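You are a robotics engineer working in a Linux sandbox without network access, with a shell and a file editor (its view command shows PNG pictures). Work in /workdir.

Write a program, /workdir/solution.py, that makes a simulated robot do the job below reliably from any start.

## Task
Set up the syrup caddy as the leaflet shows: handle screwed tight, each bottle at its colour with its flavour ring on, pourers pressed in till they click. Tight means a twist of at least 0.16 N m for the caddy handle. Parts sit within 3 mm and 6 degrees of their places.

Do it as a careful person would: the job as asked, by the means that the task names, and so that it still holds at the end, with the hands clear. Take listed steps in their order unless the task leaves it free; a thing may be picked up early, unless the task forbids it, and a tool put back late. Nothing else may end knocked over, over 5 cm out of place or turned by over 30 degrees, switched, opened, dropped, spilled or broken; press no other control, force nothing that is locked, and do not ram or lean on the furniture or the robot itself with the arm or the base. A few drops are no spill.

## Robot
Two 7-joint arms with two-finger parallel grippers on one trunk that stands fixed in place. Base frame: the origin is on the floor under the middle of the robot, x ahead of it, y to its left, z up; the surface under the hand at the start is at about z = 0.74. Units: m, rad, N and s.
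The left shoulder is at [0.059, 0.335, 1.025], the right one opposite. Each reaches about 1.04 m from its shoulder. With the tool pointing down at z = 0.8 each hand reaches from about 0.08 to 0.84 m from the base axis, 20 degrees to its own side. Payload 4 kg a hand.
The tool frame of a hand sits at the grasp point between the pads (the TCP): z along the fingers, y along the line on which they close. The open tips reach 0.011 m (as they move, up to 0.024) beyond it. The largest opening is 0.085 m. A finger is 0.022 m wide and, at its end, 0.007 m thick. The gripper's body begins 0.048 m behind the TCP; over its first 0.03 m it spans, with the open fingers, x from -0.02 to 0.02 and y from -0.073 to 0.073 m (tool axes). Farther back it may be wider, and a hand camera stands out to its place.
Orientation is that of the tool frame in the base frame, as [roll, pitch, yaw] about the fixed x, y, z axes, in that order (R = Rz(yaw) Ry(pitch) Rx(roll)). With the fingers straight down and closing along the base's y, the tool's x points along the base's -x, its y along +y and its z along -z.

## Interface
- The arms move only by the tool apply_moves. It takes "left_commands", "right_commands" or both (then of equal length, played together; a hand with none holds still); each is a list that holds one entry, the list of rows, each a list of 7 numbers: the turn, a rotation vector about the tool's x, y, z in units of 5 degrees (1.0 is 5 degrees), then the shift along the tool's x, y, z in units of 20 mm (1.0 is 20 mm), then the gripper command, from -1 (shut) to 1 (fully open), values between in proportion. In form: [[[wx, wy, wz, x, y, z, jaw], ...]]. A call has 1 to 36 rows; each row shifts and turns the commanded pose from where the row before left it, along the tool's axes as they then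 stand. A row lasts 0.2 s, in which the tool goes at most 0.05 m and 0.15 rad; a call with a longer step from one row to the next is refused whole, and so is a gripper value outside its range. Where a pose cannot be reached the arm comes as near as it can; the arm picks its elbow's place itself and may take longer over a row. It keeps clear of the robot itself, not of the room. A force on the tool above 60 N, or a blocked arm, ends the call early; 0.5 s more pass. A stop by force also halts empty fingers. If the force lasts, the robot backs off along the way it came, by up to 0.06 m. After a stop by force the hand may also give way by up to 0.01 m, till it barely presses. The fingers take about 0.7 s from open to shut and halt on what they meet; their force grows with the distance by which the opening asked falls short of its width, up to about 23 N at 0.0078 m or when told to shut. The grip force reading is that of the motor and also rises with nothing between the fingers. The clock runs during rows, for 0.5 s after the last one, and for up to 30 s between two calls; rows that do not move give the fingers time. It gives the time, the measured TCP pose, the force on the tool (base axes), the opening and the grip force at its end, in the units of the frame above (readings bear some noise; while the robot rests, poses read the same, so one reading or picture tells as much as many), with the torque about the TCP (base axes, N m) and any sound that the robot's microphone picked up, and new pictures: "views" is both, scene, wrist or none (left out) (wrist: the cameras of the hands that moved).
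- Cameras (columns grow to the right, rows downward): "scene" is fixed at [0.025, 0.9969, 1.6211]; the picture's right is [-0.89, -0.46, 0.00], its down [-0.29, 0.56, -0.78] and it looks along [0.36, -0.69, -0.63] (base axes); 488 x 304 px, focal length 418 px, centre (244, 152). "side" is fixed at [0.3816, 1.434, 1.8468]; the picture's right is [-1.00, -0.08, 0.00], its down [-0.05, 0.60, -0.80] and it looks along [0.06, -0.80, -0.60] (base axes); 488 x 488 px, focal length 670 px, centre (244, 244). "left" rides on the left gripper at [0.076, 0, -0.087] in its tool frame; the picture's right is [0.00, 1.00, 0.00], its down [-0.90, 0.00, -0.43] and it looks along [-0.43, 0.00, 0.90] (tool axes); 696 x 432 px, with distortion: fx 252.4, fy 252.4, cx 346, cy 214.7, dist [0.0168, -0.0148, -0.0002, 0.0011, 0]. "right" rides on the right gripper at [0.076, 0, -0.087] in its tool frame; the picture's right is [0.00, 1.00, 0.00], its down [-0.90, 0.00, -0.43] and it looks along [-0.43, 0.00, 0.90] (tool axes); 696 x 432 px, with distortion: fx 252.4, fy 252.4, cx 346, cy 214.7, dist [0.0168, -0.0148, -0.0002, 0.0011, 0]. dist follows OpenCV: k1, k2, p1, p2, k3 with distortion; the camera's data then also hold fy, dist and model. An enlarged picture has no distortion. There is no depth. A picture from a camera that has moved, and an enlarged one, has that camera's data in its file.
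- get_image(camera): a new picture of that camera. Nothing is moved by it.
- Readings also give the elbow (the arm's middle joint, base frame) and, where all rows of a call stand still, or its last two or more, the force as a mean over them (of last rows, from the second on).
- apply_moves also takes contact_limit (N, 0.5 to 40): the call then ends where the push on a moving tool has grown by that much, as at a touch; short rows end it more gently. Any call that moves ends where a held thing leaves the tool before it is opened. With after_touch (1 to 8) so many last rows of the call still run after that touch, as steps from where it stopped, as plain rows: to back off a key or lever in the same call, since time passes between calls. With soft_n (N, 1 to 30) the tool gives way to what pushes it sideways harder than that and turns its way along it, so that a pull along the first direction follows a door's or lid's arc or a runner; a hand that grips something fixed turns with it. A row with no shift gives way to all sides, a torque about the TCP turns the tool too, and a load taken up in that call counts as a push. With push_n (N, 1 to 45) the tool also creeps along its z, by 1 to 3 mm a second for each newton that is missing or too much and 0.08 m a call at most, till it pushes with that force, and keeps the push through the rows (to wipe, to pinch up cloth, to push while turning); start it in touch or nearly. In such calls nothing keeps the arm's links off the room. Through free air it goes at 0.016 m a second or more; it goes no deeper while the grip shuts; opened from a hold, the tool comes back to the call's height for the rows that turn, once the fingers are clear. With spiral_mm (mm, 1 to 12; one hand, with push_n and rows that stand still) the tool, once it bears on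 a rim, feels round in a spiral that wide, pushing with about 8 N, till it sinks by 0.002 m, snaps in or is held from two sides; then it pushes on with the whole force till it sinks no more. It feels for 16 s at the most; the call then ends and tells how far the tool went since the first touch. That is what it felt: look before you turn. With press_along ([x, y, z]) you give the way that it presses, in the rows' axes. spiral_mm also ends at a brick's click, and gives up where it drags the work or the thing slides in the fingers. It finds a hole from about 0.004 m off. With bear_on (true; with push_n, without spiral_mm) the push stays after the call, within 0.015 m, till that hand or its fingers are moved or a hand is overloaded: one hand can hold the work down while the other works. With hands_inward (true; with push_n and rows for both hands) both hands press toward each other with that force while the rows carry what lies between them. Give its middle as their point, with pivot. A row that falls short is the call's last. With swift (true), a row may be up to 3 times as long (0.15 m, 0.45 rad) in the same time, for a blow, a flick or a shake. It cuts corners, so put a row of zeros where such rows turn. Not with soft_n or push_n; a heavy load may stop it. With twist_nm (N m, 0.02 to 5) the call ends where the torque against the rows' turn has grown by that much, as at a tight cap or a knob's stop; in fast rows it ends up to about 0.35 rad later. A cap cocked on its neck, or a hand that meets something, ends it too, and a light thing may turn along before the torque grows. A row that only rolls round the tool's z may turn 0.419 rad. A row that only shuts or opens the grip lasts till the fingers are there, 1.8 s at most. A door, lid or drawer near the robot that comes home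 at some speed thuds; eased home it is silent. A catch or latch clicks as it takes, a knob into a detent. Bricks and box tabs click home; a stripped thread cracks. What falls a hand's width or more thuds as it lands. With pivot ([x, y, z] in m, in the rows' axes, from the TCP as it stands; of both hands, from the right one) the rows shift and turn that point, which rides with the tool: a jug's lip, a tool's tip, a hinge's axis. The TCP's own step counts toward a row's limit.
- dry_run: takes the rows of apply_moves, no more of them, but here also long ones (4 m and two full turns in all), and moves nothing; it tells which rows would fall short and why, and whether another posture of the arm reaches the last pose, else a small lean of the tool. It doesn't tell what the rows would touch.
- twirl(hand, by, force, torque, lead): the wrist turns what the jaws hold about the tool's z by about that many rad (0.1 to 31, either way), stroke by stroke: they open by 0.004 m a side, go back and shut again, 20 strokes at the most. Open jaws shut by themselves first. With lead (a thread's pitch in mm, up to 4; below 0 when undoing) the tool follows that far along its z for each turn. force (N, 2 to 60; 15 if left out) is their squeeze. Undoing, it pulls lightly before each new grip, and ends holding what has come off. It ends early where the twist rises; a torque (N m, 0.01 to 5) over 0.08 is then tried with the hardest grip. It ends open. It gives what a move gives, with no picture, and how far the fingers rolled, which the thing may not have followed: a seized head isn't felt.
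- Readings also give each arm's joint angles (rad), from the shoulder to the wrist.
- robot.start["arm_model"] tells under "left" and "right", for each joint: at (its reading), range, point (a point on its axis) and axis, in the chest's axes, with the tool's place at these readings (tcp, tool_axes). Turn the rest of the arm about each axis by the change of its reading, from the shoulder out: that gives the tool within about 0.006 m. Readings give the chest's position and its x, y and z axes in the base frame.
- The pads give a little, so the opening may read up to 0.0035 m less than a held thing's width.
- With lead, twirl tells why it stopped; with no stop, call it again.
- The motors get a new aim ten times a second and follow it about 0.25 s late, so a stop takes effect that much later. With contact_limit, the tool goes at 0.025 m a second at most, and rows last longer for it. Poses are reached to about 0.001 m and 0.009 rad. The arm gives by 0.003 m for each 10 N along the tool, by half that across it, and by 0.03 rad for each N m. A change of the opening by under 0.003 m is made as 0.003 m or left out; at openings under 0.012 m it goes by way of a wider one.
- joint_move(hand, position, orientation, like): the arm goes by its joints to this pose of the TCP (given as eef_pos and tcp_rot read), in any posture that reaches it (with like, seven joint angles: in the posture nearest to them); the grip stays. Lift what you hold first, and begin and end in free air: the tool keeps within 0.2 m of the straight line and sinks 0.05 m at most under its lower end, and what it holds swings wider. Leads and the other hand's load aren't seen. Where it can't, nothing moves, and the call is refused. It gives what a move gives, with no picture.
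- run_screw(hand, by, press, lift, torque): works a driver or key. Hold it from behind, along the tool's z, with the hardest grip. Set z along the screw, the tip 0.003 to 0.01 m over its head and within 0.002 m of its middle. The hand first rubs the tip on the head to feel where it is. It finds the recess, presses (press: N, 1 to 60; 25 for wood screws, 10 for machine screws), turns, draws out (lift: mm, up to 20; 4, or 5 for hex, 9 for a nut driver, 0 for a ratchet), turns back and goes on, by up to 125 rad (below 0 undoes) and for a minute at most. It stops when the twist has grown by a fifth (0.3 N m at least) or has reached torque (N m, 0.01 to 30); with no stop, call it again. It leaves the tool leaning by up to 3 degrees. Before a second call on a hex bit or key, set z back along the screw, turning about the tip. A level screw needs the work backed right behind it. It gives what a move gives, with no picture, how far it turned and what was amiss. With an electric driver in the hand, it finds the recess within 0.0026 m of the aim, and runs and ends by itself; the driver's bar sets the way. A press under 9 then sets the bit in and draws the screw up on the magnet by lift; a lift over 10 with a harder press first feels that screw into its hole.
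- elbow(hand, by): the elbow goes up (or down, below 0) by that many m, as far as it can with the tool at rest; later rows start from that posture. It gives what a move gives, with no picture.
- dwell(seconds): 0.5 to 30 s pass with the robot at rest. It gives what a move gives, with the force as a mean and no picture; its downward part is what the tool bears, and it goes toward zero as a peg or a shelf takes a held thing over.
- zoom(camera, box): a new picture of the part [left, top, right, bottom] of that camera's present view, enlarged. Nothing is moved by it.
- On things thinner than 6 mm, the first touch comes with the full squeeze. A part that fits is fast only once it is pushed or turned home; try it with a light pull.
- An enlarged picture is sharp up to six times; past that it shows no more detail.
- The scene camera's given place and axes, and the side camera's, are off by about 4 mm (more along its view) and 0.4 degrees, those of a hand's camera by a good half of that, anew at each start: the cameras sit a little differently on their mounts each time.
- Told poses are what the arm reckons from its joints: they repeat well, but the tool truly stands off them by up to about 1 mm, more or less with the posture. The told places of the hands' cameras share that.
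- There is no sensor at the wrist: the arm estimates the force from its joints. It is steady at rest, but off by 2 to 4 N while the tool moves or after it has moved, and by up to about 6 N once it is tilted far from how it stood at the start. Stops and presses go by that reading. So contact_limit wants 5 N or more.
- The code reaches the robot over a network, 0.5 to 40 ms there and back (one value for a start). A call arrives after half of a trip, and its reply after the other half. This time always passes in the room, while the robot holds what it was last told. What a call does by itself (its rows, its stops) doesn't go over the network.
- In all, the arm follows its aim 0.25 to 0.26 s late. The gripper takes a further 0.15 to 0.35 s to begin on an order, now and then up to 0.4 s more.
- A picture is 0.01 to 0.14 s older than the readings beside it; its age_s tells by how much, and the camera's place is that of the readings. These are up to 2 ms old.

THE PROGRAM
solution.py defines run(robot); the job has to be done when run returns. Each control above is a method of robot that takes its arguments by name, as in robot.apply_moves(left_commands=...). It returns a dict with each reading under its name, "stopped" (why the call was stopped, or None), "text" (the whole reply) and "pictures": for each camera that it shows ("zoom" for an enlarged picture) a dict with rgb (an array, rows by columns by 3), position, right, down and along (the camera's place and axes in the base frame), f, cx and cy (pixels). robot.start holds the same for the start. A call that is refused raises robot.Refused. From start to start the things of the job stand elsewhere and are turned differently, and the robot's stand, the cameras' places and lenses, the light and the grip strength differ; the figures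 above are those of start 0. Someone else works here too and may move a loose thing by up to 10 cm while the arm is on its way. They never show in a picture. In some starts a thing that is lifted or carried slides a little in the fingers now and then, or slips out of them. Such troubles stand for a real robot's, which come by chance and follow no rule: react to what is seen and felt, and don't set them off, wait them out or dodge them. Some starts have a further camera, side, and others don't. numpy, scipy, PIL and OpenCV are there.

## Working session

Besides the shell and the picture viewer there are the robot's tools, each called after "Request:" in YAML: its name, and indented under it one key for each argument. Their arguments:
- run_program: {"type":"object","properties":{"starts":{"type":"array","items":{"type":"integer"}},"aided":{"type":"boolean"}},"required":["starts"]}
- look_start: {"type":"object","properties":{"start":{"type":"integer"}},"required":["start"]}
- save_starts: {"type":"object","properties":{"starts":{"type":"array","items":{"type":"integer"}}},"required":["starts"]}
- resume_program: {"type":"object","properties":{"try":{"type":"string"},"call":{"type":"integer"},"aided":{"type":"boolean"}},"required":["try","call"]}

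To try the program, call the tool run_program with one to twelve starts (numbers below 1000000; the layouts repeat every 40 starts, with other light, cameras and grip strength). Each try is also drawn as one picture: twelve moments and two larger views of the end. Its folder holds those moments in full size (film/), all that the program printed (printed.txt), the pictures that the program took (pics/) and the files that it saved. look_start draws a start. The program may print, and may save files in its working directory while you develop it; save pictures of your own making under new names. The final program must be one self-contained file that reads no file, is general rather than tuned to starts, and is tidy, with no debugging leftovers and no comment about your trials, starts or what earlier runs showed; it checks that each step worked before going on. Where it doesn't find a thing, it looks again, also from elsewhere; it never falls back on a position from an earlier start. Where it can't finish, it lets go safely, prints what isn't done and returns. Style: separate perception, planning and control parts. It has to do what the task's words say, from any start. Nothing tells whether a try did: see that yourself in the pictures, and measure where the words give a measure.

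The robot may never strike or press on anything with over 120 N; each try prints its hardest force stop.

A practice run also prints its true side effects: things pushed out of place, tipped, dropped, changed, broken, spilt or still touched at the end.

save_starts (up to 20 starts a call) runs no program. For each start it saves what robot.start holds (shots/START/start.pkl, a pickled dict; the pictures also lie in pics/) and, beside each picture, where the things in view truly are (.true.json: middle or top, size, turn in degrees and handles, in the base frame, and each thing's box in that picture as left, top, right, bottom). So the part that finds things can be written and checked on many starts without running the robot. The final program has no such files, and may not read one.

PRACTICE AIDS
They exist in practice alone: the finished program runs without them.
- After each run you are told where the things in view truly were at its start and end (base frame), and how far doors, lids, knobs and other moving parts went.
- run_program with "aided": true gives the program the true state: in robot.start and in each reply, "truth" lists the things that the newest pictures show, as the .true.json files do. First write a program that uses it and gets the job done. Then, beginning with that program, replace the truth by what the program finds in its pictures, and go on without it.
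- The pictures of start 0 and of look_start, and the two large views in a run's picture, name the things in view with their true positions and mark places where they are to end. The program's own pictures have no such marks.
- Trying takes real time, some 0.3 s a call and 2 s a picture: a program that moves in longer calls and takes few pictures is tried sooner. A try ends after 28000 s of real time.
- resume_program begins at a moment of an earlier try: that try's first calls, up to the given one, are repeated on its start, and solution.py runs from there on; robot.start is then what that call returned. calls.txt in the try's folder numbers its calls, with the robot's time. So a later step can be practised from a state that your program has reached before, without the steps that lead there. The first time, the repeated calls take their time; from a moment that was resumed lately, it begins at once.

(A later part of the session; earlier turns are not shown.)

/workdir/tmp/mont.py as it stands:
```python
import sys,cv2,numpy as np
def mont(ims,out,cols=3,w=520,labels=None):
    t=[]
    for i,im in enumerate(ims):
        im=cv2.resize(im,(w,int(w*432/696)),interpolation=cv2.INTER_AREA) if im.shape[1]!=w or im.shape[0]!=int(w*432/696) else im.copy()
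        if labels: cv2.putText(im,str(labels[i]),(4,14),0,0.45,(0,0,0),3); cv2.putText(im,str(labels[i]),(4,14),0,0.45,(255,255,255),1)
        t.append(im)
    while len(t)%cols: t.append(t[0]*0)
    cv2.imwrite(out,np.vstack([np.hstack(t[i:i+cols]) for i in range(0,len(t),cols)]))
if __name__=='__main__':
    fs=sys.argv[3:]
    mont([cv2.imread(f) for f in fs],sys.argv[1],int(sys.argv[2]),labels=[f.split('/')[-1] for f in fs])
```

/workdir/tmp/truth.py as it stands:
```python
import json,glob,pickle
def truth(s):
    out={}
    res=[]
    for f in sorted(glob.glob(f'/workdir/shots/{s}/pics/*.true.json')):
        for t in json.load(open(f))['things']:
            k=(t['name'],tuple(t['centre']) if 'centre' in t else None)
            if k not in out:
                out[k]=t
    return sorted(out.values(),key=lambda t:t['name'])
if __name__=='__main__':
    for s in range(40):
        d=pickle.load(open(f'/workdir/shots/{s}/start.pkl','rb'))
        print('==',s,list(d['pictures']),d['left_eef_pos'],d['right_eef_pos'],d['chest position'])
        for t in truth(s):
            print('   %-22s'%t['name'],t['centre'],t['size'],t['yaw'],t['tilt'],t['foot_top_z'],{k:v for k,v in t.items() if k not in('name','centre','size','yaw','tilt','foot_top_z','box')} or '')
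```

```bash
cd /workdir; cat src/42_handler.py src/50_job.py
```

```text
EMPTY, OVERRUN = 0.003, 0.016
ENOUGH_OUTLINE = 50


def seating_pose(tool, in_hand, socket):
    """The tool pose, near the given one, that puts a held part on its socket's seat."""
    axes = (tool @ in_hand)[:3, :3]
    axes = swing_to(axes[:, 2], socket.pose[:3, 2]) @ axes
    if socket.keyed and abs(heading_of(socket.pose[:3, :3].T @ axes[:, 0])) < rad(12):
        axes = socket.pose[:3, :3]
    return frame(socket.pose[:3, 3], axes) @ inverse(in_hand)


class Handler:
    """Picks parts up and puts them down, looking and feeling at each stage."""

    def __init__(self, hands, scene, planner, mover, scout):
        self.hands, self.scene, self.planner, self.mover, self.scout = hands, scene, planner, mover, scout

    def check_hold(self, hand):
        """A part that has left the fingers is noted as being on the table under them."""
        load = hand.load
        if hand.width < EMPTY:
            below = np.r_[place(hand.pose @ load.in_hand, load.model.middle)[:2], TABLE_Z]
            self.scene.things[load.name], hand.load = Thing(load.model, frame(below)), None
            raise Trouble(f"the {load.name} slipped out of the fingers")

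    def glance(self, hand, name):
        """A part as it shows from where the hand is, or None if its place is out of view."""
        believed = self.scene.things[name]
        view = hand.close_view(place(believed.pose, believed.model.hull), 0.012)
        views = facing([view], believed.model, believed.pose)
        return followed(believed, views, self.scene.around(name)) if views else None

    def _keep_sight(self, hand, name):
        found = self.glance(hand, name)
        if found and found.match < GLIMPSED:
            raise Trouble(f"the {name} is no longer where it was")
        if found:
            self.scene.update(name, found)

    def _reach(self, name, visit, opening):
        """Go to a part, see that it is still there, and lower the fingers to it."""
        hand, grip = self.hands[visit.side], visit.grip
        planned = place(self.scene.things[name].pose, grip.height * Z)
        self.mover.withdraw(hand)
        hand.set_opening(opening)
        self.mover.go(hand, visit.outer, visit.joints)
        if gap(visit.outer, visit.pose)[0] > visit.rise + 0.02:
            self._keep_sight(hand, name)
        hand.slide(shifted(visit.pose, visit.rise * Z), limit=TOUCH + 2)
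        self._keep_sight(hand, name)
        pose = shifted(visit.pose, place(self.scene.things[name].pose, grip.height * Z) - planned)
        hand.slide(shifted(pose, visit.rise * Z), tolerance=0.001)
        hand.slide(pose, 0.005, TOUCH, tolerance=0.001)
        return hand

    def shove(self, name):
        """Push a part that cannot be grasped where it lies a little way toward the open."""
        plan = self.planner.shoving(name)
        if plan:
            visit, push = plan
            hand = self._reach(name, visit, 0.0)
            start, thing = hand.pose, self.scene.things[name]
            hand.push(shifted(start, push), 0.003, TOUCH)
            way = hand.pose[:3, 3] - start[:3, 3]
            thing.pose = shifted(thing.pose, way)
            hand.slide(shifted(hand.pose, visit.rise * Z - 0.2 * way), 0.01)

    def take_hold(self, name, visit):
        """Shut the fingers on a part, and check that they have met it."""
        grip = visit.grip
        hand = self._reach(name, visit, grip.width + JAW_PLAY)
        hand.set_opening(0.0)
        if not grip.fits(hand.width):
            hand.set_opening(grip.width + JAW_PLAY)
            raise Trouble(f"the fingers missed the {name}")
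        return hand

    def pick(self, name, visit):
        """Take hold of a part and lift it; the shutting fingers have centred it between them."""
        hand = self.take_hold(name, visit)
        thing = self.scene.things.pop(name)
        in_hand = inverse(hand.pose) @ thing.pose
        held_at = place(in_hand, visit.grip.height * Z) * (1, 0, 1)
        axes = swing_to(in_hand[:3, 2], unit(in_hand[:3, 2] * (1, 0, 1))) @ in_hand[:3, :3]
        hand.load = Load(name, thing.model, visit.grip, frame(held_at - visit.grip.height * axes[:, 2], axes))
        hand.slide(shifted(hand.pose, visit.rise * Z), 0.01)
        self._sight_load(hand)
        return hand

    def release(self, hand, grip, rise):
        hand.set_opening(grip.width + JAW_PLAY)
        hand.slide(shifted(hand.pose, rise * Z), 0.01)

    def let_go(self, hand, rise):
        """Leave the held part where it is and rise from it."""
        load, hand.load = hand.load, None
        self.scene.things[load.name] = Thing(load.model, hand.pose @ load.in_hand)
        self.release(hand, load.grip, rise)

    def _sight_load(self, hand):
        """Measure how the part lies in the fingers."""
        self.check_hold(hand)
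        load = hand.load
        view = hand.close_view(place(hand.pose @ load.in_hand, load.model.hull), 0.012)
        self.check_hold(hand)
        if load.model is POURER and 0.002 < COLLAR - hand.width < COLLAR_GIVE:
            view = view.widened(hand.pose, COLLAR, hand.width)
        in_hand, match = fit_held(load.model, load.in_hand, hand.pose, view, self.scene.around())
        if match > GLIMPSED:
            load.in_hand = in_hand

    def _sight_past_load(self, hand, name):
        """A thing as it shows past the laden fingers, how much of its outline they leave free, and the eye."""
        thing, load = self.scene.things[name], hand.load
        view = hand.close_view(place(thing.pose, thing.model.skin), 0.004)
        around = Solid.union([self.scene.around(name), load.model.solid.at(hand.pose @ load.in_hand)])
        return followed(thing, [view], around), Probes(thing.model, thing.pose, view, around).weight.sum(), view.eye

    def _sight_caddy(self, hand, socket):
        """Measure where the caddy stands from where the laden hand is; false if it does not show there.

        Where it is hidden, the part on it next to the socket tells its place across the line of sight.
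        """
        caddy, shown, _ = self._sight_past_load(hand, "caddy")
        if shown < ENOUGH_OUTLINE:
            name = self.scene.rider_near(socket.pose[:3, 3])
            if not name:
                return False
            rider, _, eye = self._sight_past_load(hand, name)
            across = unit(np.cross(Z, rider.middle - eye))
            shift = across * (across @ (rider.middle - self.scene.things[name].middle))
            caddy = Thing(CADDY, shifted(self.scene.things["caddy"].pose, shift), rider.match)
        if caddy.match > SEEN:
            self.scene.update("caddy", caddy)
        return caddy.match > SEEN

    def _lower(self, hand, seated):
        """Go down till the part bears on something, and tell how far it then is above its seat."""
        for _ in range(3):
            start = hand.pose[2, 3]
            hand.push(shifted(hand.pose, (seated[2, 3] - OVERRUN - start) * Z), 0.002, TOUCH)
            if hand.pose[2, 3] - seated[2, 3] < 0.004 or start - hand.pose[2, 3] < 0.001:
                break
        self.check_hold(hand)
        return hand.pose[2, 3] - seated[2, 3]

    def _insert(self, hand, socket):
        """Line the part up over its socket and lower it onto the seat, feeling for the hole if need be.

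        A pourer is then pressed, and is only seated if it clicks.
        """
        seated, clicks = seating_pose(hand.pose, hand.load.in_hand, socket), hand.clicks
        hand.slide(shifted(seated, (socket.depth + 0.006) * Z), 0.005, TOUCH, tolerance=0.0007)
        left = self._lower(hand, seated)
        if left > 0.6 * socket.depth > 0:
            hand.feel_for_hole(9)
            left = self._lower(hand, seated)
        bears = 0.003 - OVERRUN < left < 0.6 * socket.depth
        if bears and socket.keyed:
            self.press(hand)
        return hand.clicks > clicks if socket.keyed else bears or not socket.depth

    def _seat(self, hand, visit, find_socket, wary):
        """Close in on a socket and seat the part; false where what is seen calls for a new plan."""
        for tries in range(4):
            self._sight_load(hand)
            if find_socket().depth and not hand.load.grip.fits(hand.width):
                raise Trouble(f"the {hand.load.name} has slid in the fingers")
            if find_socket().depth and not self._sight_caddy(hand, find_socket()) and wary:
                self.mover.withdraw(hand)
                self.scout.look_at_caddy()
                return False
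            seated = seating_pose(visit.pose, hand.load.in_hand, find_socket())
            if np.greater(gap(seated, visit.pose), (0.015, rad(15))).any():
                return False
            if not tries:
                hand.slide(shifted(seated, visit.rise * Z), 0.01, TOUCH + 2)
            elif self._insert(hand, find_socket()):
                return True
            else:
                hand.slide(shifted(hand.pose, (seated[2, 3] + visit.rise - hand.pose[2, 3]) * Z), 0.01)
        raise Trouble(f"the {hand.load.name} would not go in")

    def put(self, hand, find_socket):
        """Carry the held part to a socket and seat it there; the fingers stay shut."""
        for plans in range(5):
            visit = self.planner.placing(hand.side, hand.load, find_socket(), hand.joints)
            if not visit:
                break
            self.mover.go(hand, visit.outer, visit.joints)
            if self._seat(hand, visit, find_socket, wary=plans < 2):
                return visit
        raise Trouble(f"no way was found to put the {hand.load.name} in its place")

    def press(self, hand):
        hand.push(shifted(hand.pose, -0.025 * Z), 0.0007, PRESS)

    def back_off(self, hand):
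        """Open fingers that carry nothing, and rise a little, feeling the way."""
        if not hand.load and not hand.opening:
            hand.set_opening(min(hand.width + JAW_PLAY, FULL_OPENING))
        self.mover.rise(hand)
        if hand.load:
            self.check_hold(hand)

    def set_down(self, hand):
        """Leave a held part safely on the bare table."""
        if not hand.load:
            return
        name = hand.load.name
        for lying in (True, False) if hand.load.model.kind in ("handle", "pourer") else (False, True):
            for socket in self.planner.free_spots(name, hand.pose[:3, 3], lying):
                if hand.load and self.planner.placing(hand.side, hand.load, socket, hand.joints):
                    with contextlib.suppress(Trouble):
                        self.let_go(hand, self.put(hand, lambda: socket).rise + 0.02)
        if hand.load:
            self._set_down_anyhow(hand)

    def _set_down_anyhow(self, hand):
        """Lower a part over a bare spot with the fingers pointing down, however it hangs in them."""
        load = hand.load
        with contextlib.suppress(Trouble):
            self.mover.park(hand)
            for socket in self.planner.free_spots(load.name, hand.pose[:3, 3], True)[:1]:
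                way = place(socket.pose, load.model.middle) - place(hand.pose @ load.in_hand, load.model.middle)
                hand.slide(shifted(hand.pose, way * (1, 1, 0)), limit=TOUCH + 2)
        hand.push(shifted(hand.pose, (TABLE_Z - hand.pose[2, 3]) * Z), 0.01, TOUCH)
        self.let_go(hand, 0.05)


# ======================================================================================
# The job
# ======================================================================================

TRIES = 6
OFF_SEAT, ON_SEAT, SPOUT_TOLERANCE = 0.007, 0.002, rad(2.5)
RUN_DOWN_TORQUE, TIGHT_TORQUE = 0.12, 0.32


def seat_error(thing, socket):
    """How far a part is beside its seat and above it, or endless values if it leans."""
    offset = thing.pose[:3, 3] - socket.pose[:3, 3]
    return (np.linalg.norm(offset[:2]), abs(offset[2])) if tilt_of(thing.pose) < rad(8) else (np.inf, np.inf)


def spout_error(thing, socket):
    """The angle by which a part has to be turned on its seat."""
    return socket.keyed * wrapped(heading_of(socket.pose[:3, 0]) - heading_of(thing.pose[:3, 0]))


class Job:
    """The leaflet's steps in their order, each checked and tried again where it failed."""

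    def __init__(self, robot):
        readings, start = dict(robot.start), robot.start
        chest = frame(start["chest position"], np.array(start["chest axes"]).T)
        self.hands = {side: Hand(robot, readings, side) for side in SIDES}
        self.scene = Scene()
        self.planner = Planner({side: Arm(start["arm_model"][side], chest) for side in SIDES}, self.scene)
        self.mover = Mover(self.hands, self.planner)
        self.scout = Scout(self.hands, self.scene, self.planner, self.mover)
        self.handler = Handler(self.hands, self.scene, self.planner, self.mover, self.scout)
        self.start_pictures = start["pictures"]
        self.fast, self.pourers, self.done = set(), {}, set()

    def open_steps(self):
        """The steps that are not done yet; the inner cups come before the outer ones."""
        order = [self.scene.flavours[cup] for cup in (1, 2, 0, 3)]
        steps = [("handle", None), *itertools.product(("bottle", "ring", "pourer"), order)]
        return [step for step in steps if step not in self.done]

    def do(self):
        for hand in self.hands.values():
            hand.calibrate()
        self.scout.take_stock([hand.view_of(self.start_pictures[side]) for side, hand in self.hands.items()])
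        for name in [name for name in PARTS if name in self.scene.things and self.scene.against_caddy(name)]:
            self._persist(self._move_off, name)
        self._work_through()
        for _ in range(2):
            self._review()
            if not self.open_steps():
                break
            self._work_through()

    def _work_through(self):
        for kind, flavour in self.open_steps():
            before = {"ring": "bottle", "pourer": "ring"}.get(kind)
            if (not before or (before, flavour) in self.done) and self._persist(self._advance, kind, flavour):
                self.done.add((kind, flavour))

    def _review(self):
        """Look over the whole caddy; steps whose parts do not show in their places are opened again."""
        views = self.scout.look_at_caddy()
        for kind, flavour in list(self.done):
            name = self._name(kind, flavour)
            found = followed(self.scene.things[name], views, self.scene.around(name))
            if found.match < GLIMPSED or max(seat_error(found, self.scene.socket(kind, flavour))) > OFF_SEAT:
                self.done.remove((kind, flavour))

    def _persist(self, attempt, *arguments):
        """Repeat an attempt till it finds nothing more to do, or has failed too often; true in the first case."""
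        failures, finished = 0, False
        for _ in range(2 * TRIES):
            try:
                finished = attempt(*arguments)
            except Trouble as trouble:
                print(f"Setback: {trouble}")
                failures += TRIES if isinstance(trouble, Missing) else 1
                self.planner.variety = 0.4 * failures
                self.make_safe()
            if finished or failures >= TRIES:
                break
        self.planner.variety = 0.0
        return finished

    def _move_off(self, name):
        """Move a part away from the caddy while no bottle bars the way to it; true once it lies clear."""
        self.scout.locate(name)
        if self.scene.against_caddy(name):
            self._bring(name, None)
            return False
        return True

    def _name(self, kind, flavour):
        """The part for a step; the pourers are all alike, and the standing, near ones go first."""
        if kind != "pourer":
            return f"{flavour} {kind}" if flavour else kind
        if flavour not in self.pourers:
            free = [name for name in PARTS if PARTS[name] is POURER and name not in self.pourers.values()]
            self.pourers[flavour] = min(free, key=lambda name: (
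                (tilt_of(self.scene.things[name].pose) > rad(20), self.scene.things[name].pose[0, 3])
                if name in self.scene.things else (2, 0.0)))
        return self.pourers[flavour]

    def _advance(self, kind, flavour):
        """Look at a part and do the next thing that it needs; true once it needs nothing."""
        name, find_socket = self._name(kind, flavour), functools.partial(self.scene.socket, kind, flavour)
        thing = self.scout.locate(name, mounted=name in self.fast)
        pose, (beside, above) = thing.pose, seat_error(thing, find_socket())
        if above < OFF_SEAT < beside < 0.11:
            self.scout.look_at_caddy()
            thing.pose = pose
        if max(seat_error(thing, find_socket())) < OFF_SEAT:
            thing.pose = spun(find_socket().pose, -spout_error(thing, find_socket()))
        elif name in self.fast:
            raise Trouble(f"the {name} is fast but not in its place")
        action = self._need(name, find_socket())
        if action:
            hand = action(name, find_socket)
            return not self._need(name, find_socket()) and self._shows_seated(hand, name, find_socket())
        return True

    def _need(self, name, socket):
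        """What is to be done next with a part, as far as it is known, or None."""
        thing = self.scene.things[name]
        if name not in self.fast:
            if max(seat_error(thing, socket)) > OFF_SEAT:
                return self._bring
            return {"handle": self._screw_tight, "pourer": self._finish_pourer}.get(thing.model.kind)
        return self._finish_pourer if abs(spout_error(thing, socket)) > SPOUT_TOLERANCE else None

    def _shows_seated(self, hand, name, socket):
        """Whether one picture shows a part right on its seat; it takes two to tell a spout's turn."""
        self.scene.things[name].pose = socket.pose
        found = not socket.keyed and self.handler.glance(hand, name)
        return bool(found) and found.match > SEEN and max(seat_error(found, socket)) < ON_SEAT

    def _bring(self, name, find_socket):
        """Take a part to its socket, if it has one and can go there, or else to a free spot for a better grasp."""
        thing = self.scene.things[name]
        plan = find_socket and self.planner.transfer(name, [find_socket()])
        for lying in (True,) if thing.model.kind in ("handle", "pourer") else (False, True):
            plan = plan or self.planner.transfer(name, self.planner.free_spots(name, thing.middle, lying))
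        if not plan:
            self.handler.shove(name)
            raise Trouble(f"no grasp was found for the {name} where it lay")
        visit, socket = plan
        hand = self.handler.pick(name, visit)
        with self._listening(hand, name):
            visit = self.handler.put(hand, find_socket if socket.depth else lambda: socket)
            self.handler.let_go(hand, visit.rise)
        return hand

    @contextlib.contextmanager
    def _listening(self, hand, name):
        """A pourer that is heard to click while the hand works on it is fast."""
        clicks = hand.clicks
        try:
            yield
        finally:
            if hand.clicks > clicks and PARTS[name] is POURER:
                self.fast.add(name)

    def _take_from_above(self, name, angle):
        plan = self.planner.twisting(name, angle)
        if not plan:
            raise Trouble(f"the {name} cannot be reached from above")
        return self.handler.take_hold(name, plan[0]), *plan

    def _screw_tight(self, name, _):
        """Run the handle down till it has stopped twice, then twist it till the torque is felt."""
        hand, visit, _ = self._take_from_above(name, 0.0)
        runs = (hand.run_down(RUN_DOWN_TORQUE)["stopped"] for _ in range(6))
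        if len(list(itertools.islice(filter(None, runs), 2))) == 2:
            hand.set_opening(0.0)
            if any([hand.twist(TIGHT_TORQUE) for _ in range(2)]):
                self.fast.add(name)
        self.handler.release(hand, visit.grip, 0.04)
        return hand

    def _finish_pourer(self, name, find_socket):
        """Turn the spout toward the labels, and press the pourer in if it has not clicked."""
        hand, visit, angle = self._take_from_above(name, spout_error(self.scene.things[name], find_socket()))
        thing = self.scene.things[name]
        axis = frame(thing.pose[:3, 3])
        with self._listening(hand, name):
            for part in np.diff(np.linspace(0, angle, 2 + int(abs(angle) / 0.5))):
                motion = spun(axis, part) @ inverse(axis)
                hand.slide(motion @ hand.pose)
                thing.pose = motion @ thing.pose
            if name not in self.fast:
                self.handler.press(hand)
            self.handler.release(hand, visit.grip, visit.rise)
        return hand

    def make_safe(self):
        """Back off, put down what is held, and bring the open hands into free air."""
        for hand in self.hands.values():
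            for measure in (self.handler.back_off, self.handler.set_down, self.mover.withdraw):
                with contextlib.suppress(Trouble):
                    measure(hand)

    def finish(self):
        self.make_safe()
        for hand in self.hands.values():
            with contextlib.suppress(Trouble):
                self.mover.park(hand)
        undone = [f"{flavour or 'caddy'} {kind}" for kind, flavour in self.open_steps()]
        print("Not done: " + ", ".join(undone) if undone else "The caddy is set up.")


def run(robot):
    job = Job(robot)
    try:
        job.do()
    except Trouble as trouble:
        print(trouble)
    finally:
        job.finish()
```

```bash
cd /workdir; cat tmp/t72.py; echo -----; cat dev/pv.py; echo ----; cat dev/trace.py; echo; cat dev/build.sh
```

```text
exec(open('/workdir/dev/pv.py').read())
for n in (162,164):
    V,T,A,tr=load(f'/workdir/runs/033_start154/fits/{n}_refound.pkl')
    t=time.time(); r=refound(T[0],V,A)
    print(n,'prior',T[0].middle,'old',T[1].match.round(2),T[1].middle,'new',round(r.match,2),place(r.pose,0.058*Z),np.degrees(tilt_of(r.pose)).round(),np.degrees(heading_of(r.pose[:3,2])).round(),round(time.time()-t,1))
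print([ (t['centre'],t['tilt']) for t in tr if t['name']=='grape syrup bottle'])
cv2.imwrite('/workdir/tmp/v.png',np.vstack([cv2.resize(draw(v,[(r.model,r.pose)],A),(560,348)) for v in V]))
-----
import glob,pickle,sys,time
sys.path.insert(0,'/workdir/tmp')
for _f in sorted(glob.glob('/workdir/src/*.py')): exec(compile(open(_f).read(),_f,'exec'))
from mont import mont
from truth import truth
np.set_printoptions(precision=4,suppress=True,linewidth=200)
STARTS=[42,48,49,51,53,58,64,68,69,72,73,74]
def recs(s): return pickle.load(open(f'/workdir/runs/012_start{s}/recs.pkl','rb'))
def tcp(r,h=None):
    h=h or r['hand']; return frame(r['state'][h+'_eef_pos'],Rotation.from_euler('xyz',r['state'][h+'_tcp_rot']).as_matrix())
def draw(view,things,around=None,img=None,k=1):
    if img is None:
        img=cv2.cvtColor(np.clip(view.colour*(255/FULL_SCALE),0,255).astype(np.uint8),cv2.COLOR_RGB2BGR)
        if k!=1: img=cv2.resize(img,None,fx=k,fy=k,interpolation=cv2.INTER_CUBIC)
    for m,T in things:
        p=Probes(m,T,view,around)
        if not len(p.points): continue
        _,px,n=p.normals(T)
        for q,nn,s,l,w in zip(px,n,p.sign,p.roles,p.weight):
            c=(0,0,255) if l==2 else (255,0,255) if l else (0,255,0) if s else (255,255,0) if w>0.5 else (255,120,0)
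            cv2.circle(img,tuple((((q+0.5)*k-0.5)*8).round().astype(int).tolist()),8,c,-1,cv2.LINE_AA,3)
    return img
def setup(R):
    gain={h:np.median([white_balance(r['rgb']) for r in R if r['hand']==h and r['name'] in('start','survey')],0) for h in('left','right')}
    mount={r['hand']:camera_mount(View(r,gain[r['hand']]),tcp(r)) for r in R if r['name']=='fingers'}
    return lambda r:View(r,gain[r['hand']],mount[r['hand']],Solid.union(gripper_blocks(r['state'][r['hand']+'_grip_width'])).at(tcp(r)))
def tru(R):
    out={}
    for r in R:
        for t in r['truth'] or []: out.setdefault((t['name'],tuple(np.round(t['centre'],2))),t)
    return list(out.values())

MODELS={('handle','brown'):HANDLE,('pourer','black'):POURER,('caddy','label'):CADDY,('pads','black'):CADDY,('leaflet','white'):LEAFLET,('board','wood'):POURER_BOARD,**{('bottle',f):BOTTLES[f] for f in FLAVOURS},**{('ring',f):RINGS[f] for f in FLAVOURS}}
def load(f):
    r=pickle.load(open(f,'rb')); V=[]
    for p,gain,mount,hand in r['views']:
        p=dict(p); p['rgb']=cv2.imdecode(p['jpg'],1); V.append(View(p,gain,mount,hand and Solid(*hand)))
    return V,[Thing(MODELS[k,t],p,m) for k,t,p,m in r['things']],r['around'] and Solid(*r['around']),r['truth']

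def held(f):
    V,T,A,tr=load(f); v=V[0]; tool=T[2].pose
    w=2*abs(place(inverse(tool),v.hand.centres[1])[1])-0.007
    if T[0].model is POURER and 0.002<0.0296-w<0.008: v=v.widened(tool,0.0296,w)
    return v,T,A,tr,w

import re as _re, os as _os
_MOUNTS=pickle.load(open('/workdir/tmp/mounts.pkl','rb')); _load=load
def load(f):
    run=f.split('runs/')[1].split('/')[0]
    if run+'l' not in _MOUNTS: return _load(f)
    old=[np.array(x.split(),float) for x in _re.findall(r'calibrate \[(.*?)\]',open(f'/workdir/runs/{run}/log.txt').read())]
    r=pickle.load(open(f,'rb')); V=[]
    for p,gain,mount,hand in r['views']:
        k=np.argmin([np.linalg.norm(mount[:3,3]*1e3-o) for o in old])
        p=dict(p); p['rgb']=cv2.imdecode(p['jpg'],1); V.append(View(p,gain,_MOUNTS[run+'lr'[k]],hand and Solid(*hand)))
    return V,[Thing(MODELS[k,t],p,m) for k,t,p,m in r['things']],r['around'] and Solid(*r['around']),r['truth']
----


# ---------------------------------------------------------------- development tracing
import time as _time, pickle as _pickle, traceback as _tb, os as _os
np.set_printoptions(precision=4, suppress=True, linewidth=220)
_LOG = open('log.txt', 'w'); _S = dict(t=0.0, n=0, truth=[], depth=0, views=[], review=0, troubles=0, wall=_time.time(), where={}, cpu=_time.process_time())
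def log(*a): print('%6.1f #%-3d' % (_S['t'], _S['n']), ' ' * _S['depth'], *a, file=_LOG, flush=True)
_H = {'handle': 0.08, 'bottle': 0.058, 'ring': 0.0075, 'pourer': 0.036}
def _tname(m):
    return {'handle': 'caddy handle', 'bottle': m.tone + ' syrup bottle', 'ring': m.tone + ' flavour ring', 'pourer': 'pourer', 'caddy': 'syrup caddy'}.get(m.kind)
def desc(th):
    if th is None: return 'None'
    m = th.model; c = place(th.pose, np.array([0, 0, _H[m.kind]]) if m.kind in _H else np.array([-0.007, 0, 0.022]) * (m.kind == 'caddy'))
    s = '%s/%s m%.2f %s t%.0f h%.0f' % (m.kind, m.tone[:3], th.match, c.round(4), np.degrees(tilt_of(th.pose)), np.degrees(heading_of(th.pose[:3, 0] if tilt_of(th.pose) < 0.2 else th.pose[:3, 2])))
    tt = [t for t in _S['truth'] if t['name'] == _tname(m)]
    if tt:
        t = min(tt, key=lambda t: np.linalg.norm(c - t['centre'])); s += ' ERR%s t%d y%d' % (((c - t['centre']) * 1e3).round(1), t['tilt'], t['yaw'] + 90)
    return s
class _Abort(Exception): pass
MAX_T, MAX_TROUBLES = 2600, 12
def _moves(rep):
    for t in rep['truth']:
        if t['name'] in ('pourer', 'thumb nut'): continue
        c = np.array(t['centre']); old = _S['where'].get(t['name']); _S['where'][t['name']] = c
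        held = any(np.linalg.norm(c - rep[h + '_eef_pos']) < 0.12 for h in SIDES if h + '_eef_pos' in rep)
        if old is not None and np.linalg.norm(c - old) > 0.008 and not held and (c[2] < 0.815 or abs(c[2] - old[2]) < 0.004): log('MOVED', t['name'], old, '->', c, 'tilt', t['tilt'])
class _Proxy:
    def __init__(s, r): s.r, s.start, s.Refused = r, r.start, r.Refused
    def __getattr__(s, k):
        def f(**kw):
            try: rep = getattr(s.r, k)(**kw)
            except s.r.Refused as e: log('REFUSED', k, kw if k != 'apply_moves' else '', e); raise
            _S['n'] += 1; _S['t'] = rep.get('time', _S['t'])
            if rep.get('truth'): _S['truth'] = rep['truth']; _moves(rep)
            if _S['t'] > MAX_T or _S['troubles'] > MAX_TROUBLES: raise _Abort()
            if k not in ('zoom', 'get_image'):
                h = kw.get('hand') or ('left' if 'left_commands' in kw else 'right')
                extra = [l for l in rep['text'].split('\n') if not l.startswith(('left_', 'right_', 'time:', 'chest', 'left joints', 'right joints', 'stops so far', 'hardest'))]
                opts = {a: b for a, b in kw.items() if a in ('contact_limit', 'push_n', 'spiral_mm', 'twist_nm', 'torque')}
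                if extra or opts or VERBOSE:
                    log('.', k[:5], h[0], opts or '', np.array(rep[h + '_eef_pos']), 'F', rep[h + '_contact_force'], 'Tz', rep[h + '_torque'][2], 'w', rep[h + '_grip_width'], rep[h + '_grip_force'], ' | '.join(e.split('; the commanded')[0].replace('the force on the tool changed by as much as was asked', 'touch') for e in extra))
                if k == 'joint_move' and np.abs(np.array(rep[h + '_joint angles']) - kw['like']).max() > 0.3: log('POSTURE', np.array(rep[h + '_joint angles']) - kw['like'])
            return rep
        return f
VERBOSE = False
def _wrap(owner, name, before=None, after=None):
    g = globals() if owner is None else None
    f = g[name] if g else getattr(owner, name)
    def w(*a, **k):
        t = _time.process_time(); _S['review'] = name == '_review' or _S['review'] and name != '_advance'
        if before: log('>', name, before(*a, **k)); _S['depth'] += 1
        try: r = f(*a, **k)
        except Trouble as e:
            if not getattr(e, 'told', 0): log('!! TROUBLE in', name, e); e.told = 1; _S['troubles'] += 1
            raise
        finally: _S['depth'] -= bool(before)
        if after:
            o = after(r, *a, **k)
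            if o is not None: log('=', name, o, '(%.1fs)' % (_time.process_time() - t) if _time.process_time() - t > 1 else '')
        return r
    if g: g[name] = w
    else: setattr(owner, name, w)
def _visit(v):
    if not v: return 'NONE'
    return '%s h%.3f at %s lean %.0f cam%+.1f out %s' % (v.side, v.grip.height, v.pose[:3, 3].round(3), 180 - np.degrees(tilt_of(v.pose)), v.pose[2, 0], (v.outer[:3, 3] - v.pose[:3, 3]).round(3))
def _keep(tag, views, things, around=None):
    """Save the views with their fits for offline work."""
    _os.makedirs('fits', exist_ok=True); rec = dict(tag=tag, truth=_S['truth'], around=around and around.fields, things=[(t.model.kind, t.model.tone, t.pose, t.match) for t in things], views=[v._rec for v in views])
    _pickle.dump(rec, open('fits/%03d_%s.pkl' % (_S['n'], tag), 'wb'))
_vinit = View.__init__
def _vi(self, picture, gain, mount=np.eye(4), hand=None):
    _vinit(self, picture, gain, mount, hand)
    p = {k: v for k, v in picture.items() if k != 'rgb'}; p['jpg'] = cv2.imencode('.jpg', picture['rgb'], [1, 96])[1]
    self._rec = (p, gain, mount, hand and hand.fields)
View.__init__ = _vi
_wrap(Job, '_advance', lambda s, k, f: '=================== %s %s' % (k, f))
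_wrap(Job, '_move_off', lambda s, n: '=================== off ' + n); _wrap(Job, '_screw_tight', lambda *a: ''); _wrap(Job, '_shows_seated', None, lambda r, *a: str(r)); _wrap(Job, '_finish_pourer', lambda s, n, f: '%s %.1f' % (n, np.degrees(spout_error(s.scene.things[n], f())))); _wrap(Job, 'make_safe', lambda s: '')
_wrap(Scout, 'take_stock', lambda *a: '', lambda r, s, v: '\n    '.join([str(s.scene.flavours)] + [n + ' ' + desc(t) for n, t in s.scene.things.items()]))
_wrap(Scout, '_survey', lambda s: '', lambda r, s: (_keep('survey', r, []), len(r))[1]); _wrap(Scout, 'look_round', lambda s, p: p)
_wrap(Scout, '_leads', None, lambda r, s, n, *a: n + ' ' + ' ; '.join('%.2f %s t%.0f' % (t.match, t.middle.round(3), np.degrees(tilt_of(t.pose))) for t in r))
_wrap(Scout, '_close_look', None, lambda r, s, n, l: n + ' ' + desc(r))
_wrap(None, 'followed', None, lambda r, t, v, a: (_keep('followed', v, [t, r], a), desc(r) + ' d%s' % ((r.middle - t.middle) * 1e3).round(1))[1] if len(v) == 1 or _S['review'] or t.model.kind == 'caddy' else None)
_wrap(None, 'refound', None, lambda r, t, v, a: (_keep('refound', v, [t, r], a), desc(r) if r.match < SURE else None)[1])
_wrap(None, 'fit_held', None, lambda r, m, i, tool, v, a: (_keep('held', [v], [Thing(m, tool @ i), Thing(m, tool @ r[0], r[1]), Thing(CADDY, tool)], a), desc(Thing(m, tool @ r[0], r[1])) + ' d%s %.1fdeg' % (((r[0] - i)[:3, 3] * 1e3).round(1), np.degrees(gap(i, r[0])[1])))[1])
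_wrap(Planner, 'transfer', None, lambda r, s, n, k: (_visit(r[0]) + ' -> %s %s' % ('caddy' if r[1].depth else 'TABLE', r[1].pose[:3, 3].round(3))) if r else 'NONE')
_wrap(Planner, 'placing', None, lambda r, *a: _visit(r)); _wrap(Planner, 'twisting', None, lambda r, *a: _visit(r[0]) + ' by %.0f' % np.degrees(r[1]) if r else 'NONE')
_wrap(Space, 'route', None, lambda r, *a: 'NONE' if r is None else None if len(r) == 1 else '%d legs' % len(r))
_wrap(Handler, '_sight_caddy', None, lambda r, s, h, k: None if r else 'False'); _wrap(Handler, '_sight_past_load', None, lambda r, s, h, n: '%s shown %.0f' % (n, r[1]) if r[1] < 50 or n != 'caddy' else None); _wrap(Handler, 'pick', lambda s, n, v: n); _wrap(Handler, 'put', lambda s, h, f: ''); _wrap(Handler, 'set_down', lambda s, h: ''); _wrap(Handler, '_lower', None, lambda r, *a: '%.1f mm' % (r * 1e3)); _wrap(Job, '_review', lambda s: '', lambda r, s: 'done %d' % len(s.done))
_wrap(Hand, 'travel'); _wrap(Hand, 'slide'); _wrap(Hand, 'calibrate', None, lambda r, s: (s.mount[:3, 3] * 1e3).round(1))
_run = run
def run(robot):
    log('START', _time.strftime('%H:%M:%S'))
    try: _run(_Proxy(robot))
    except _Abort: log('ABORT'); print('ABORT')
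    except Exception: log(_tb.format_exc()); raise
    finally: import resource; log('END MB %.0f cpu %.0f wall %.0f' % (resource.getrusage(0).ru_maxrss / 1024, _time.process_time() - _S['cpu'], _time.time() - _S['wall']))
_wrap(Planner, 'shoving', None, lambda r, *a: _visit(r[0]) + ' push %s' % r[1].round(3) if r else 'NONE'); _wrap(Handler, 'shove', lambda s, n: n)

#!/bin/sh
cd /workdir
if [ "$1" = final ]; then cat src/*.py > solution.py; else cat src/*.py dev/trace.py $1 > solution.py; fi
python3 -m pyflakes solution.py 2>/dev/null; python3 -m py_compile solution.py && wc -l solution.py
```

```bash
cd /workdir; cat src/10_shapes.py | sed -n 120,180p; grep -n "handle" runs/034_start60/log.txt | sed -n 1,70p | cut -c1-200
```

```text
EDGE, LINE, FILL = range(3)


class Model:
    """The shape of a thing, the paint by which it is told, and samples of its looks."""

    def __init__(self, kind, blocks, tone, spacing, middle=0.0):
        self.kind, self.tone, self.solid = kind, tone, Solid.union(blocks)
        self.middle, self.skin = middle * Z, self.solid.surface(2 * spacing)
        self.hull = self.solid.only(np.isin(self.solid.paints, ("syrup",), invert=True)).surface(0.008)
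        self.radius = np.linalg.norm(self.skin - self.middle, axis=1).max()
        marks, sides = [], []
        for index, (pose, size, is_cone, paint, style) in enumerate(zip(*self.solid.fields)):
            sample = self._cone_marks if is_cone else self._box_marks
            marks += [(*place(pose, point), *pose[:3, :3] @ way, index, role)
                      for point, way, role in sample(size, style, spacing, paint == tone)]
            if is_cone and style not in ("line", "none"):
                sides += [(index, z, side) for side in (-1, 1) for z in between(size[2], spacing)]
        self.marks, self.sides = np.array(marks), np.array(sides).reshape(-1, 3)

    @staticmethod
    def _cone_marks(size, style, spacing, toned):
        a, b, half, bore = size
        rims = [(b, half), (bore, half), (bore, -half), (a, -half)]
        rims = {"full": rims, "upper": rims[:3], "foot": rims[3:], "top": rims[:1]}.get(style, [])
        circles = [(*rim, EDGE) for rim in rims] + [(a, 0.0, LINE)] * (style == "line")
        if toned and style in ("full", "upper", "sides"):
            circles += [((a + b) / 2, z, FILL) for z in between(half, 4 * spacing)]
            circles += [((r + max(bore, 0)) / 2, z, FILL) for r, z in ((a, -half), (b, half))]
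        for radius, z, role in circles:
            step = spacing * (2 if role == FILL else 1)
            for angle in np.arange(0.1, 2 * np.pi, step / radius) if radius > 0 else ():
                way = np.array([np.cos(angle), np.sin(angle), 0.0])
                yield radius * way + z * Z, np.cross(Z, way), role

    @staticmethod
    def _box_marks(size, style, spacing, _):
        for axis, u, v in itertools.product(range(3), (-1, 1), (-1, 1)):
            for along in between(size[axis], spacing) if style == "full" and size[axis] > spacing / 4 else ():
                point = np.roll([along, u * size[(axis + 1) % 3], v * size[(axis + 2) % 3]], axis)
                yield point, np.eye(3)[axis], EDGE

    def resting(self, spot, axes, level):
        """The pose with these axes that has the middle over a spot and the lowest point at a level."""
        above = -((self.skin - self.middle) @ axes[2]).min()
        return frame(np.r_[spot[:2], level + above] - axes @ self.middle, axes)

    def outline(self, eye):
        """Points, directions, blocks and roles of the samples for an eye, in the model's frame."""
        index, z, side = self.sides[:, 0].astype(int), self.sides[:, 1], self.sides[:, 2]
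        poses, (a, b, half, _) = self.solid.frames[index], self.solid.sizes[index].T
        local, slope = place(inverse(poses), eye), (b - a) / (2 * half)
        cosine = ((a + b) / 2 + slope * local[:, 2]) / (np.hypot(local[:, 0], local[:, 1]) + 1e-9)
        angle = heading_of(local) + side * np.arccos(np.clip(cosine, -1, 1))
        out = np.c_[np.cos(angle), np.sin(angle), 0 * angle]
        points = out * ((a + b) / 2 + slope * z)[:, None] + z[:, None] * Z
        points, ways = ((poses[:, :3, :3] @ v[..., None])[..., 0] for v in (points, out * slope[:, None] + Z))
        silhouettes = np.c_[points + poses[:, :3, 3], ways, index, np.full(len(index), EDGE)]
        rows = np.r_[self.marks, silhouettes[np.abs(cosine) < 1]]
        return rows[:, :3], rows[:, 3:6], rows[:, 6].astype(int), rows[:, 7].astype(int)
8:  32.6 #22    = _leads handle 0.77 [0.669 0.274 0.894] t0 ; 0.30 [0.643 0.103 0.78 ] t89 ; 0.22 [ 0.603 -0.017  0.763] t86 (3.9s)
26:    handle handle/bro m0.77 [0.6693 0.2745 0.8314] t0 h-0 ERR[ 1.3 -0.5  0.4] t0 y-6
39: 121.8 #34   > _advance =================== handle None
40: 140.3 #39    = _close_look handle handle/bro m0.81 [0.6679 0.275  0.8318] t0 h-0 ERR[-0.1  0.   0.8] t0 y-6 
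42: 140.3 #39    > pick handle
44: 151.8 #43     = followed handle/bro m0.78 [0.6677 0.2759 0.8318] t0 h-0 ERR[-0.3  0.9  0.8] t0 y-6 d[-0.   0.9 -0. ] 
47: 160.4 #50     !! TROUBLE in pick the handle slipped out of the fingers
51: 161.9 #51   > _advance =================== handle None
52: 166.4 #52    MOVED caddy handle [0.674 0.278 0.845] -> [0.757 0.28  0.759] tilt 92
53: 178.5 #55    = refound handle/bro m0.25 [0.7548 0.2789 0.755 ] t85 h-167 ERR[-2.2 -1.1 -4. ] t92 y196 (1.1s)
54: 184.0 #57    = refound handle/bro m0.23 [0.756  0.2797 0.7546] t84 h-168 ERR[-1.  -0.3 -4.4] t92 y196 
55: 184.0 #57    = _close_look handle handle/bro m0.23 [0.756  0.2797 0.7546] t84 h-168 ERR[-1.  -0.3 -4.4] t92 y196 (2.2s)
59: 202.7 #62    = _leads handle 0.25 [0.596 0.137 0.895] t0 ; 0.22 [0.821 0.284 0.761] t87 (1.6s)
60: 218.2 #66    = refound handle/bro m0.17 [0.5996 0.0479 0.7552] t86 h91 ERR[-157.4 -232.1   -3.8] t92 y196 (1.0s)
61: 218.2 #66    = _close_look handle handle/bro m0.17 [0.5996 0.0479 0.7552] t86 h91 ERR[-157.4 -232.1   -3.8] t92 y196 (1.2s)
62: 245.4 #70    = refound handle/bro m0.34 [0.8015 0.3479 0.7584] t86 h-74 ERR[44.5 67.9 -0.6] t92 y196 
63: 248.7 #72    = refound handle/bro m0.58 [0.7592 0.2722 0.7532] t87 h13 ERR[ 2.2 -7.8 -5.8] t92 y196 
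64: 248.7 #72    = _close_look handle handle/bro m0.58 [0.7588 0.2722 0.7541] t87 h13 ERR[ 1.8 -7.8 -4.9] t92 y196 (1.4s)
67: 248.7 #72    > shove handle
70: 265.4 #76     = followed handle/bro m0.37 [0.7537 0.2769 0.7538] t87 h10 ERR[-3.3 -3.1 -5.2] t92 y196 d[-4.5  1.5 -0. ] 
73: 273.9 #80    !! TROUBLE in _advance no grasp was found for the handle where it lay
78: 278.1 #83   > _advance =================== handle None
80: 294.6 #88    = _close_look handle handle/bro m0.64 [0.8033 0.2859 0.7546] t88 h10 ERR[ 0.3 -2.1 -4.4] t92 y198 
83: 294.6 #88    > shove handle
87: 311.3 #93     = followed handle/bro m0.41 [0.8024 0.2915 0.7546] t88 h9 ERR[-0.6  3.5 -4.4] t92 y198 d[-0.7  4.2  0. ] 
90: 319.6 #97    !! TROUBLE in _advance no grasp was found for the handle where it lay
95: 323.0 #99   > _advance =================== handle None
98: 336.9 #105   = refound handle/bro m0.46 [0.8939 0.3903 0.7546] t88 h-143 ERR[103.9  73.3  -4.4] t92 y222 
99: 340.7 #107   = refound handle/bro m0.57 [0.789  0.3177 0.754 ] t87 h32 ERR[-1.   0.7 -5. ] t92 y222 
100: 340.7 #107   = _close_look handle handle/bro m0.57 [0.7889 0.3173 0.7552] t87 h32 ERR[-1.1  0.3 -3.8] t92 y222 (1.3s)
102: 340.7 #107   > pick handle
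103: 349.1 #110    = followed handle/bro m0.48 [0.7878 0.3206 0.7552] t87 h31 ERR[-2.2  3.6 -3.8] t92 y222 d[-0.4  2.2 -0. ] 
105: 356.1 #116    = fit_held handle/bro m0.77 [0.7878 0.3198 0.7903] t88 h31 ERR[-1.2 -0.2 -4.7] t91 y214 d[-0.5 -1.6  3. ] 0.9deg 
109: 370.1 #122    = fit_held handle/bro m0.66 [ 0.6345 -0.0023  0.893 ] t0 h-41 ERR[ 3.5 -3.3 -2. ] t3 y64 d[-0.7  1.  -0.2] 1.4deg 
122: 400.4 #134    = fit_held handle/bro m0.76 [0.6364 0.0034 0.8941] t0 h31 ERR[ 3.4  2.4 -1.9] t3 y135 d[-0.2 -0.6 -0.2] 0.7deg 
132: 431.2 #145    = fit_held handle/bro m0.74 [0.6383 0.002  0.8941] t0 h10 ERR[ 3.3  1.  -1.9] t2 y114 d[0.  0.1 0.1] 0.2deg 
137: 433.2 #148    = fit_held handle/bro m0.74 [0.6387 0.0025 0.8663] t0 h10 ERR[ 3.7  0.5 -1.7] t2 y114 d[-0.1 -0.3 -0.1] 0.4deg 
146: 455.7 #154    MOVED caddy handle [0.636 0.002 0.854] -> [ 0.722 -0.042  0.764] tilt 96
149: 458.2 #155    !! TROUBLE in _lower the handle slipped out of the fingers
154: 462.4 #158  > _advance =================== handle None
156: 484.6 #163   = refound handle/bro m0.28 [ 0.6268 -0.021   0.7753] t86 h75 ERR[-96.2  20.   12.3] t96 y160 (1.3s)
157: 497.4 #165   = refound handle/bro m0.27 [ 0.6256 -0.0218  0.7741] t87 h74 ERR[-97.4  19.2  11.1] t96 y160 
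158: 497.4 #165   = _close_look handle handle/bro m0.27 [ 0.6256 -0.0218  0.7741] t87 h74 ERR[-97.4  19.2  11.1] t96 y160 (2.4s)
163: 507.8 #169   = _leads handle 0.29 [ 0.774 -0.069  0.763] t86 
165: 520.6 #174   = refound handle/bro m0.25 [ 0.7208 -0.0372  0.7583] t88 h-31 ERR[-2.2  3.8 -4.7] t96 y160 
167: 529.7 #177   = refound handle/bro m0.42 [ 0.7984 -0.0077  0.7544] t85 h-107 ERR[75.4 33.3 -8.6] t96 y160 
168: 529.7 #177   = _close_look handle handle/bro m0.42 [ 0.7984 -0.0077  0.7544] t85 h-107 ERR[75.4 33.3 -8.6] t96 y160 (1.2s)
172: 574.8 #202   = _leads handle 0.45 [ 0.784 -0.067  0.762] t83 ; 0.31 [0.43  0.648 0.761] t88 ; 0.22 [0.657 0.108 0.761] t84 (4.0s)
173: 594.4 #207   = refound handle/bro m0.41 [ 0.8009 -0.0047  0.7548] t87 h-105 ERR[77.9 36.3 -8.2] t96 y160 
175: 602.1 #211   = refound handle/bro m0.39 [ 0.7994 -0.0045  0.7548] t87 h-105 ERR[76.4 36.5 -8.2] t96 y160 
176: 602.1 #211   = _close_look handle handle/bro m0.39 [ 0.7994 -0.0045  0.7548] t87 h-105 ERR[76.4 36.5 -8.2] t96 y160 (1.4s)
178: 616.1 #216   = refound handle/bro m0.31 [0.3856 0.6847 0.7571] t86 h-45 ERR[-337.4  725.7   -5.9] t96 y160 
179: 620.3 #218   = refound handle/bro m0.21 [0.388  0.6848 0.7566] t85 h-46 ERR[-335.   725.8   -6.4] t96 y160 
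180: 620.3 #218   = _close_look handle handle/bro m0.21 [0.388  0.6848 0.7566] t85 h-46 ERR[-335.   725.8   -6.4] t96 y160 (1.1s)
182: 636.8 #223   = refound handle/bro m0.24 [0.656  0.0367 0.7764] t87 h103 ERR[-67.   77.7  13.4] t96 y160 
183: 641.1 #225   = refound handle/bro m0.23 [0.6561 0.0367 0.7759] t87 h103 ERR[-66.9  77.7  12.9] t96 y160 
184: 641.1 #225   = _close_look handle handle/bro m0.23 [0.6561 0.0367 0.7759] t87 h103 ERR[-66.9  77.7  12.9] t96 y160 (1.8s)
188: 699.8 #250   = _leads handle 0.45 [ 0.783 -0.07   0.761] t85 ; 0.27 [0.645 0.118 0.783] t82 ; 0.23 [ 0.601 -0.107  0.76 ] t85 (4.5s)
189: 721.1 #254   = refound handle/bro m0.31 [ 0.7955 -0.0081  0.7558] t85 h-104 ERR[72.5 32.9 -7.2] t96 y160 
190: 724.1 #256   = refound handle/bro m0.31 [ 0.7963 -0.0085  0.7563] t85 h-105 ERR[73.3 32.5 -6.7] t96 y160 
191: 724.1 #256   = _close_look handle handle/bro m0.31 [ 0.7963 -0.0085  0.7563] t85 h-105 ERR[73.3 32.5 -6.7] t96 y160 (1.2s)
193: 734.0 #261   = refound handle/bro m0.25 [0.6626 0.0475 0.7548] t87 h93 ERR[-60.4  88.5  -8.2] t96 y160 
194: 740.4 #263   = refound handle/bro m0.23 [0.6619 0.0477 0.7554] t89 h92 ERR[-61.1  88.7  -7.6] t96 y160 
195: 740.4 #263   = _close_look handle handle/bro m0.23 [0.6619 0.0477 0.7554] t89 h92 ERR[-61.1  88.7  -7.6] t96 y160 (1.8s)
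196: 757.3 #267   = refound handle/bro m0.34 [ 0.5839 -0.0134  0.7772] t86 h-89 ERR[-139.1   27.6   14.2] t96 y160 
197: 760.7 #269   = refound handle/bro m0.29 [ 0.5848 -0.0132  0.7789] t86 h-89 ERR[-138.2   27.8   15.9] t96 y160 
198: 760.7 #269   = _close_look handle handle/bro m0.29 [ 0.5848 -0.0132  0.7789] t86 h-89 ERR[-138.2   27.8   15.9] t96 y160 (1.9s)
199: 760.7 #269   !! TROUBLE in _advance the handle was not found
742:2119.8 #902  > _advance =================== handle None
743:2126.9 #906   = refound handle/bro m0.13 [ 0.7072 -0.007   0.7545] t84 h164 ERR[-35.8 -17.   -5.5] t93 y-43 (1.4s)
```

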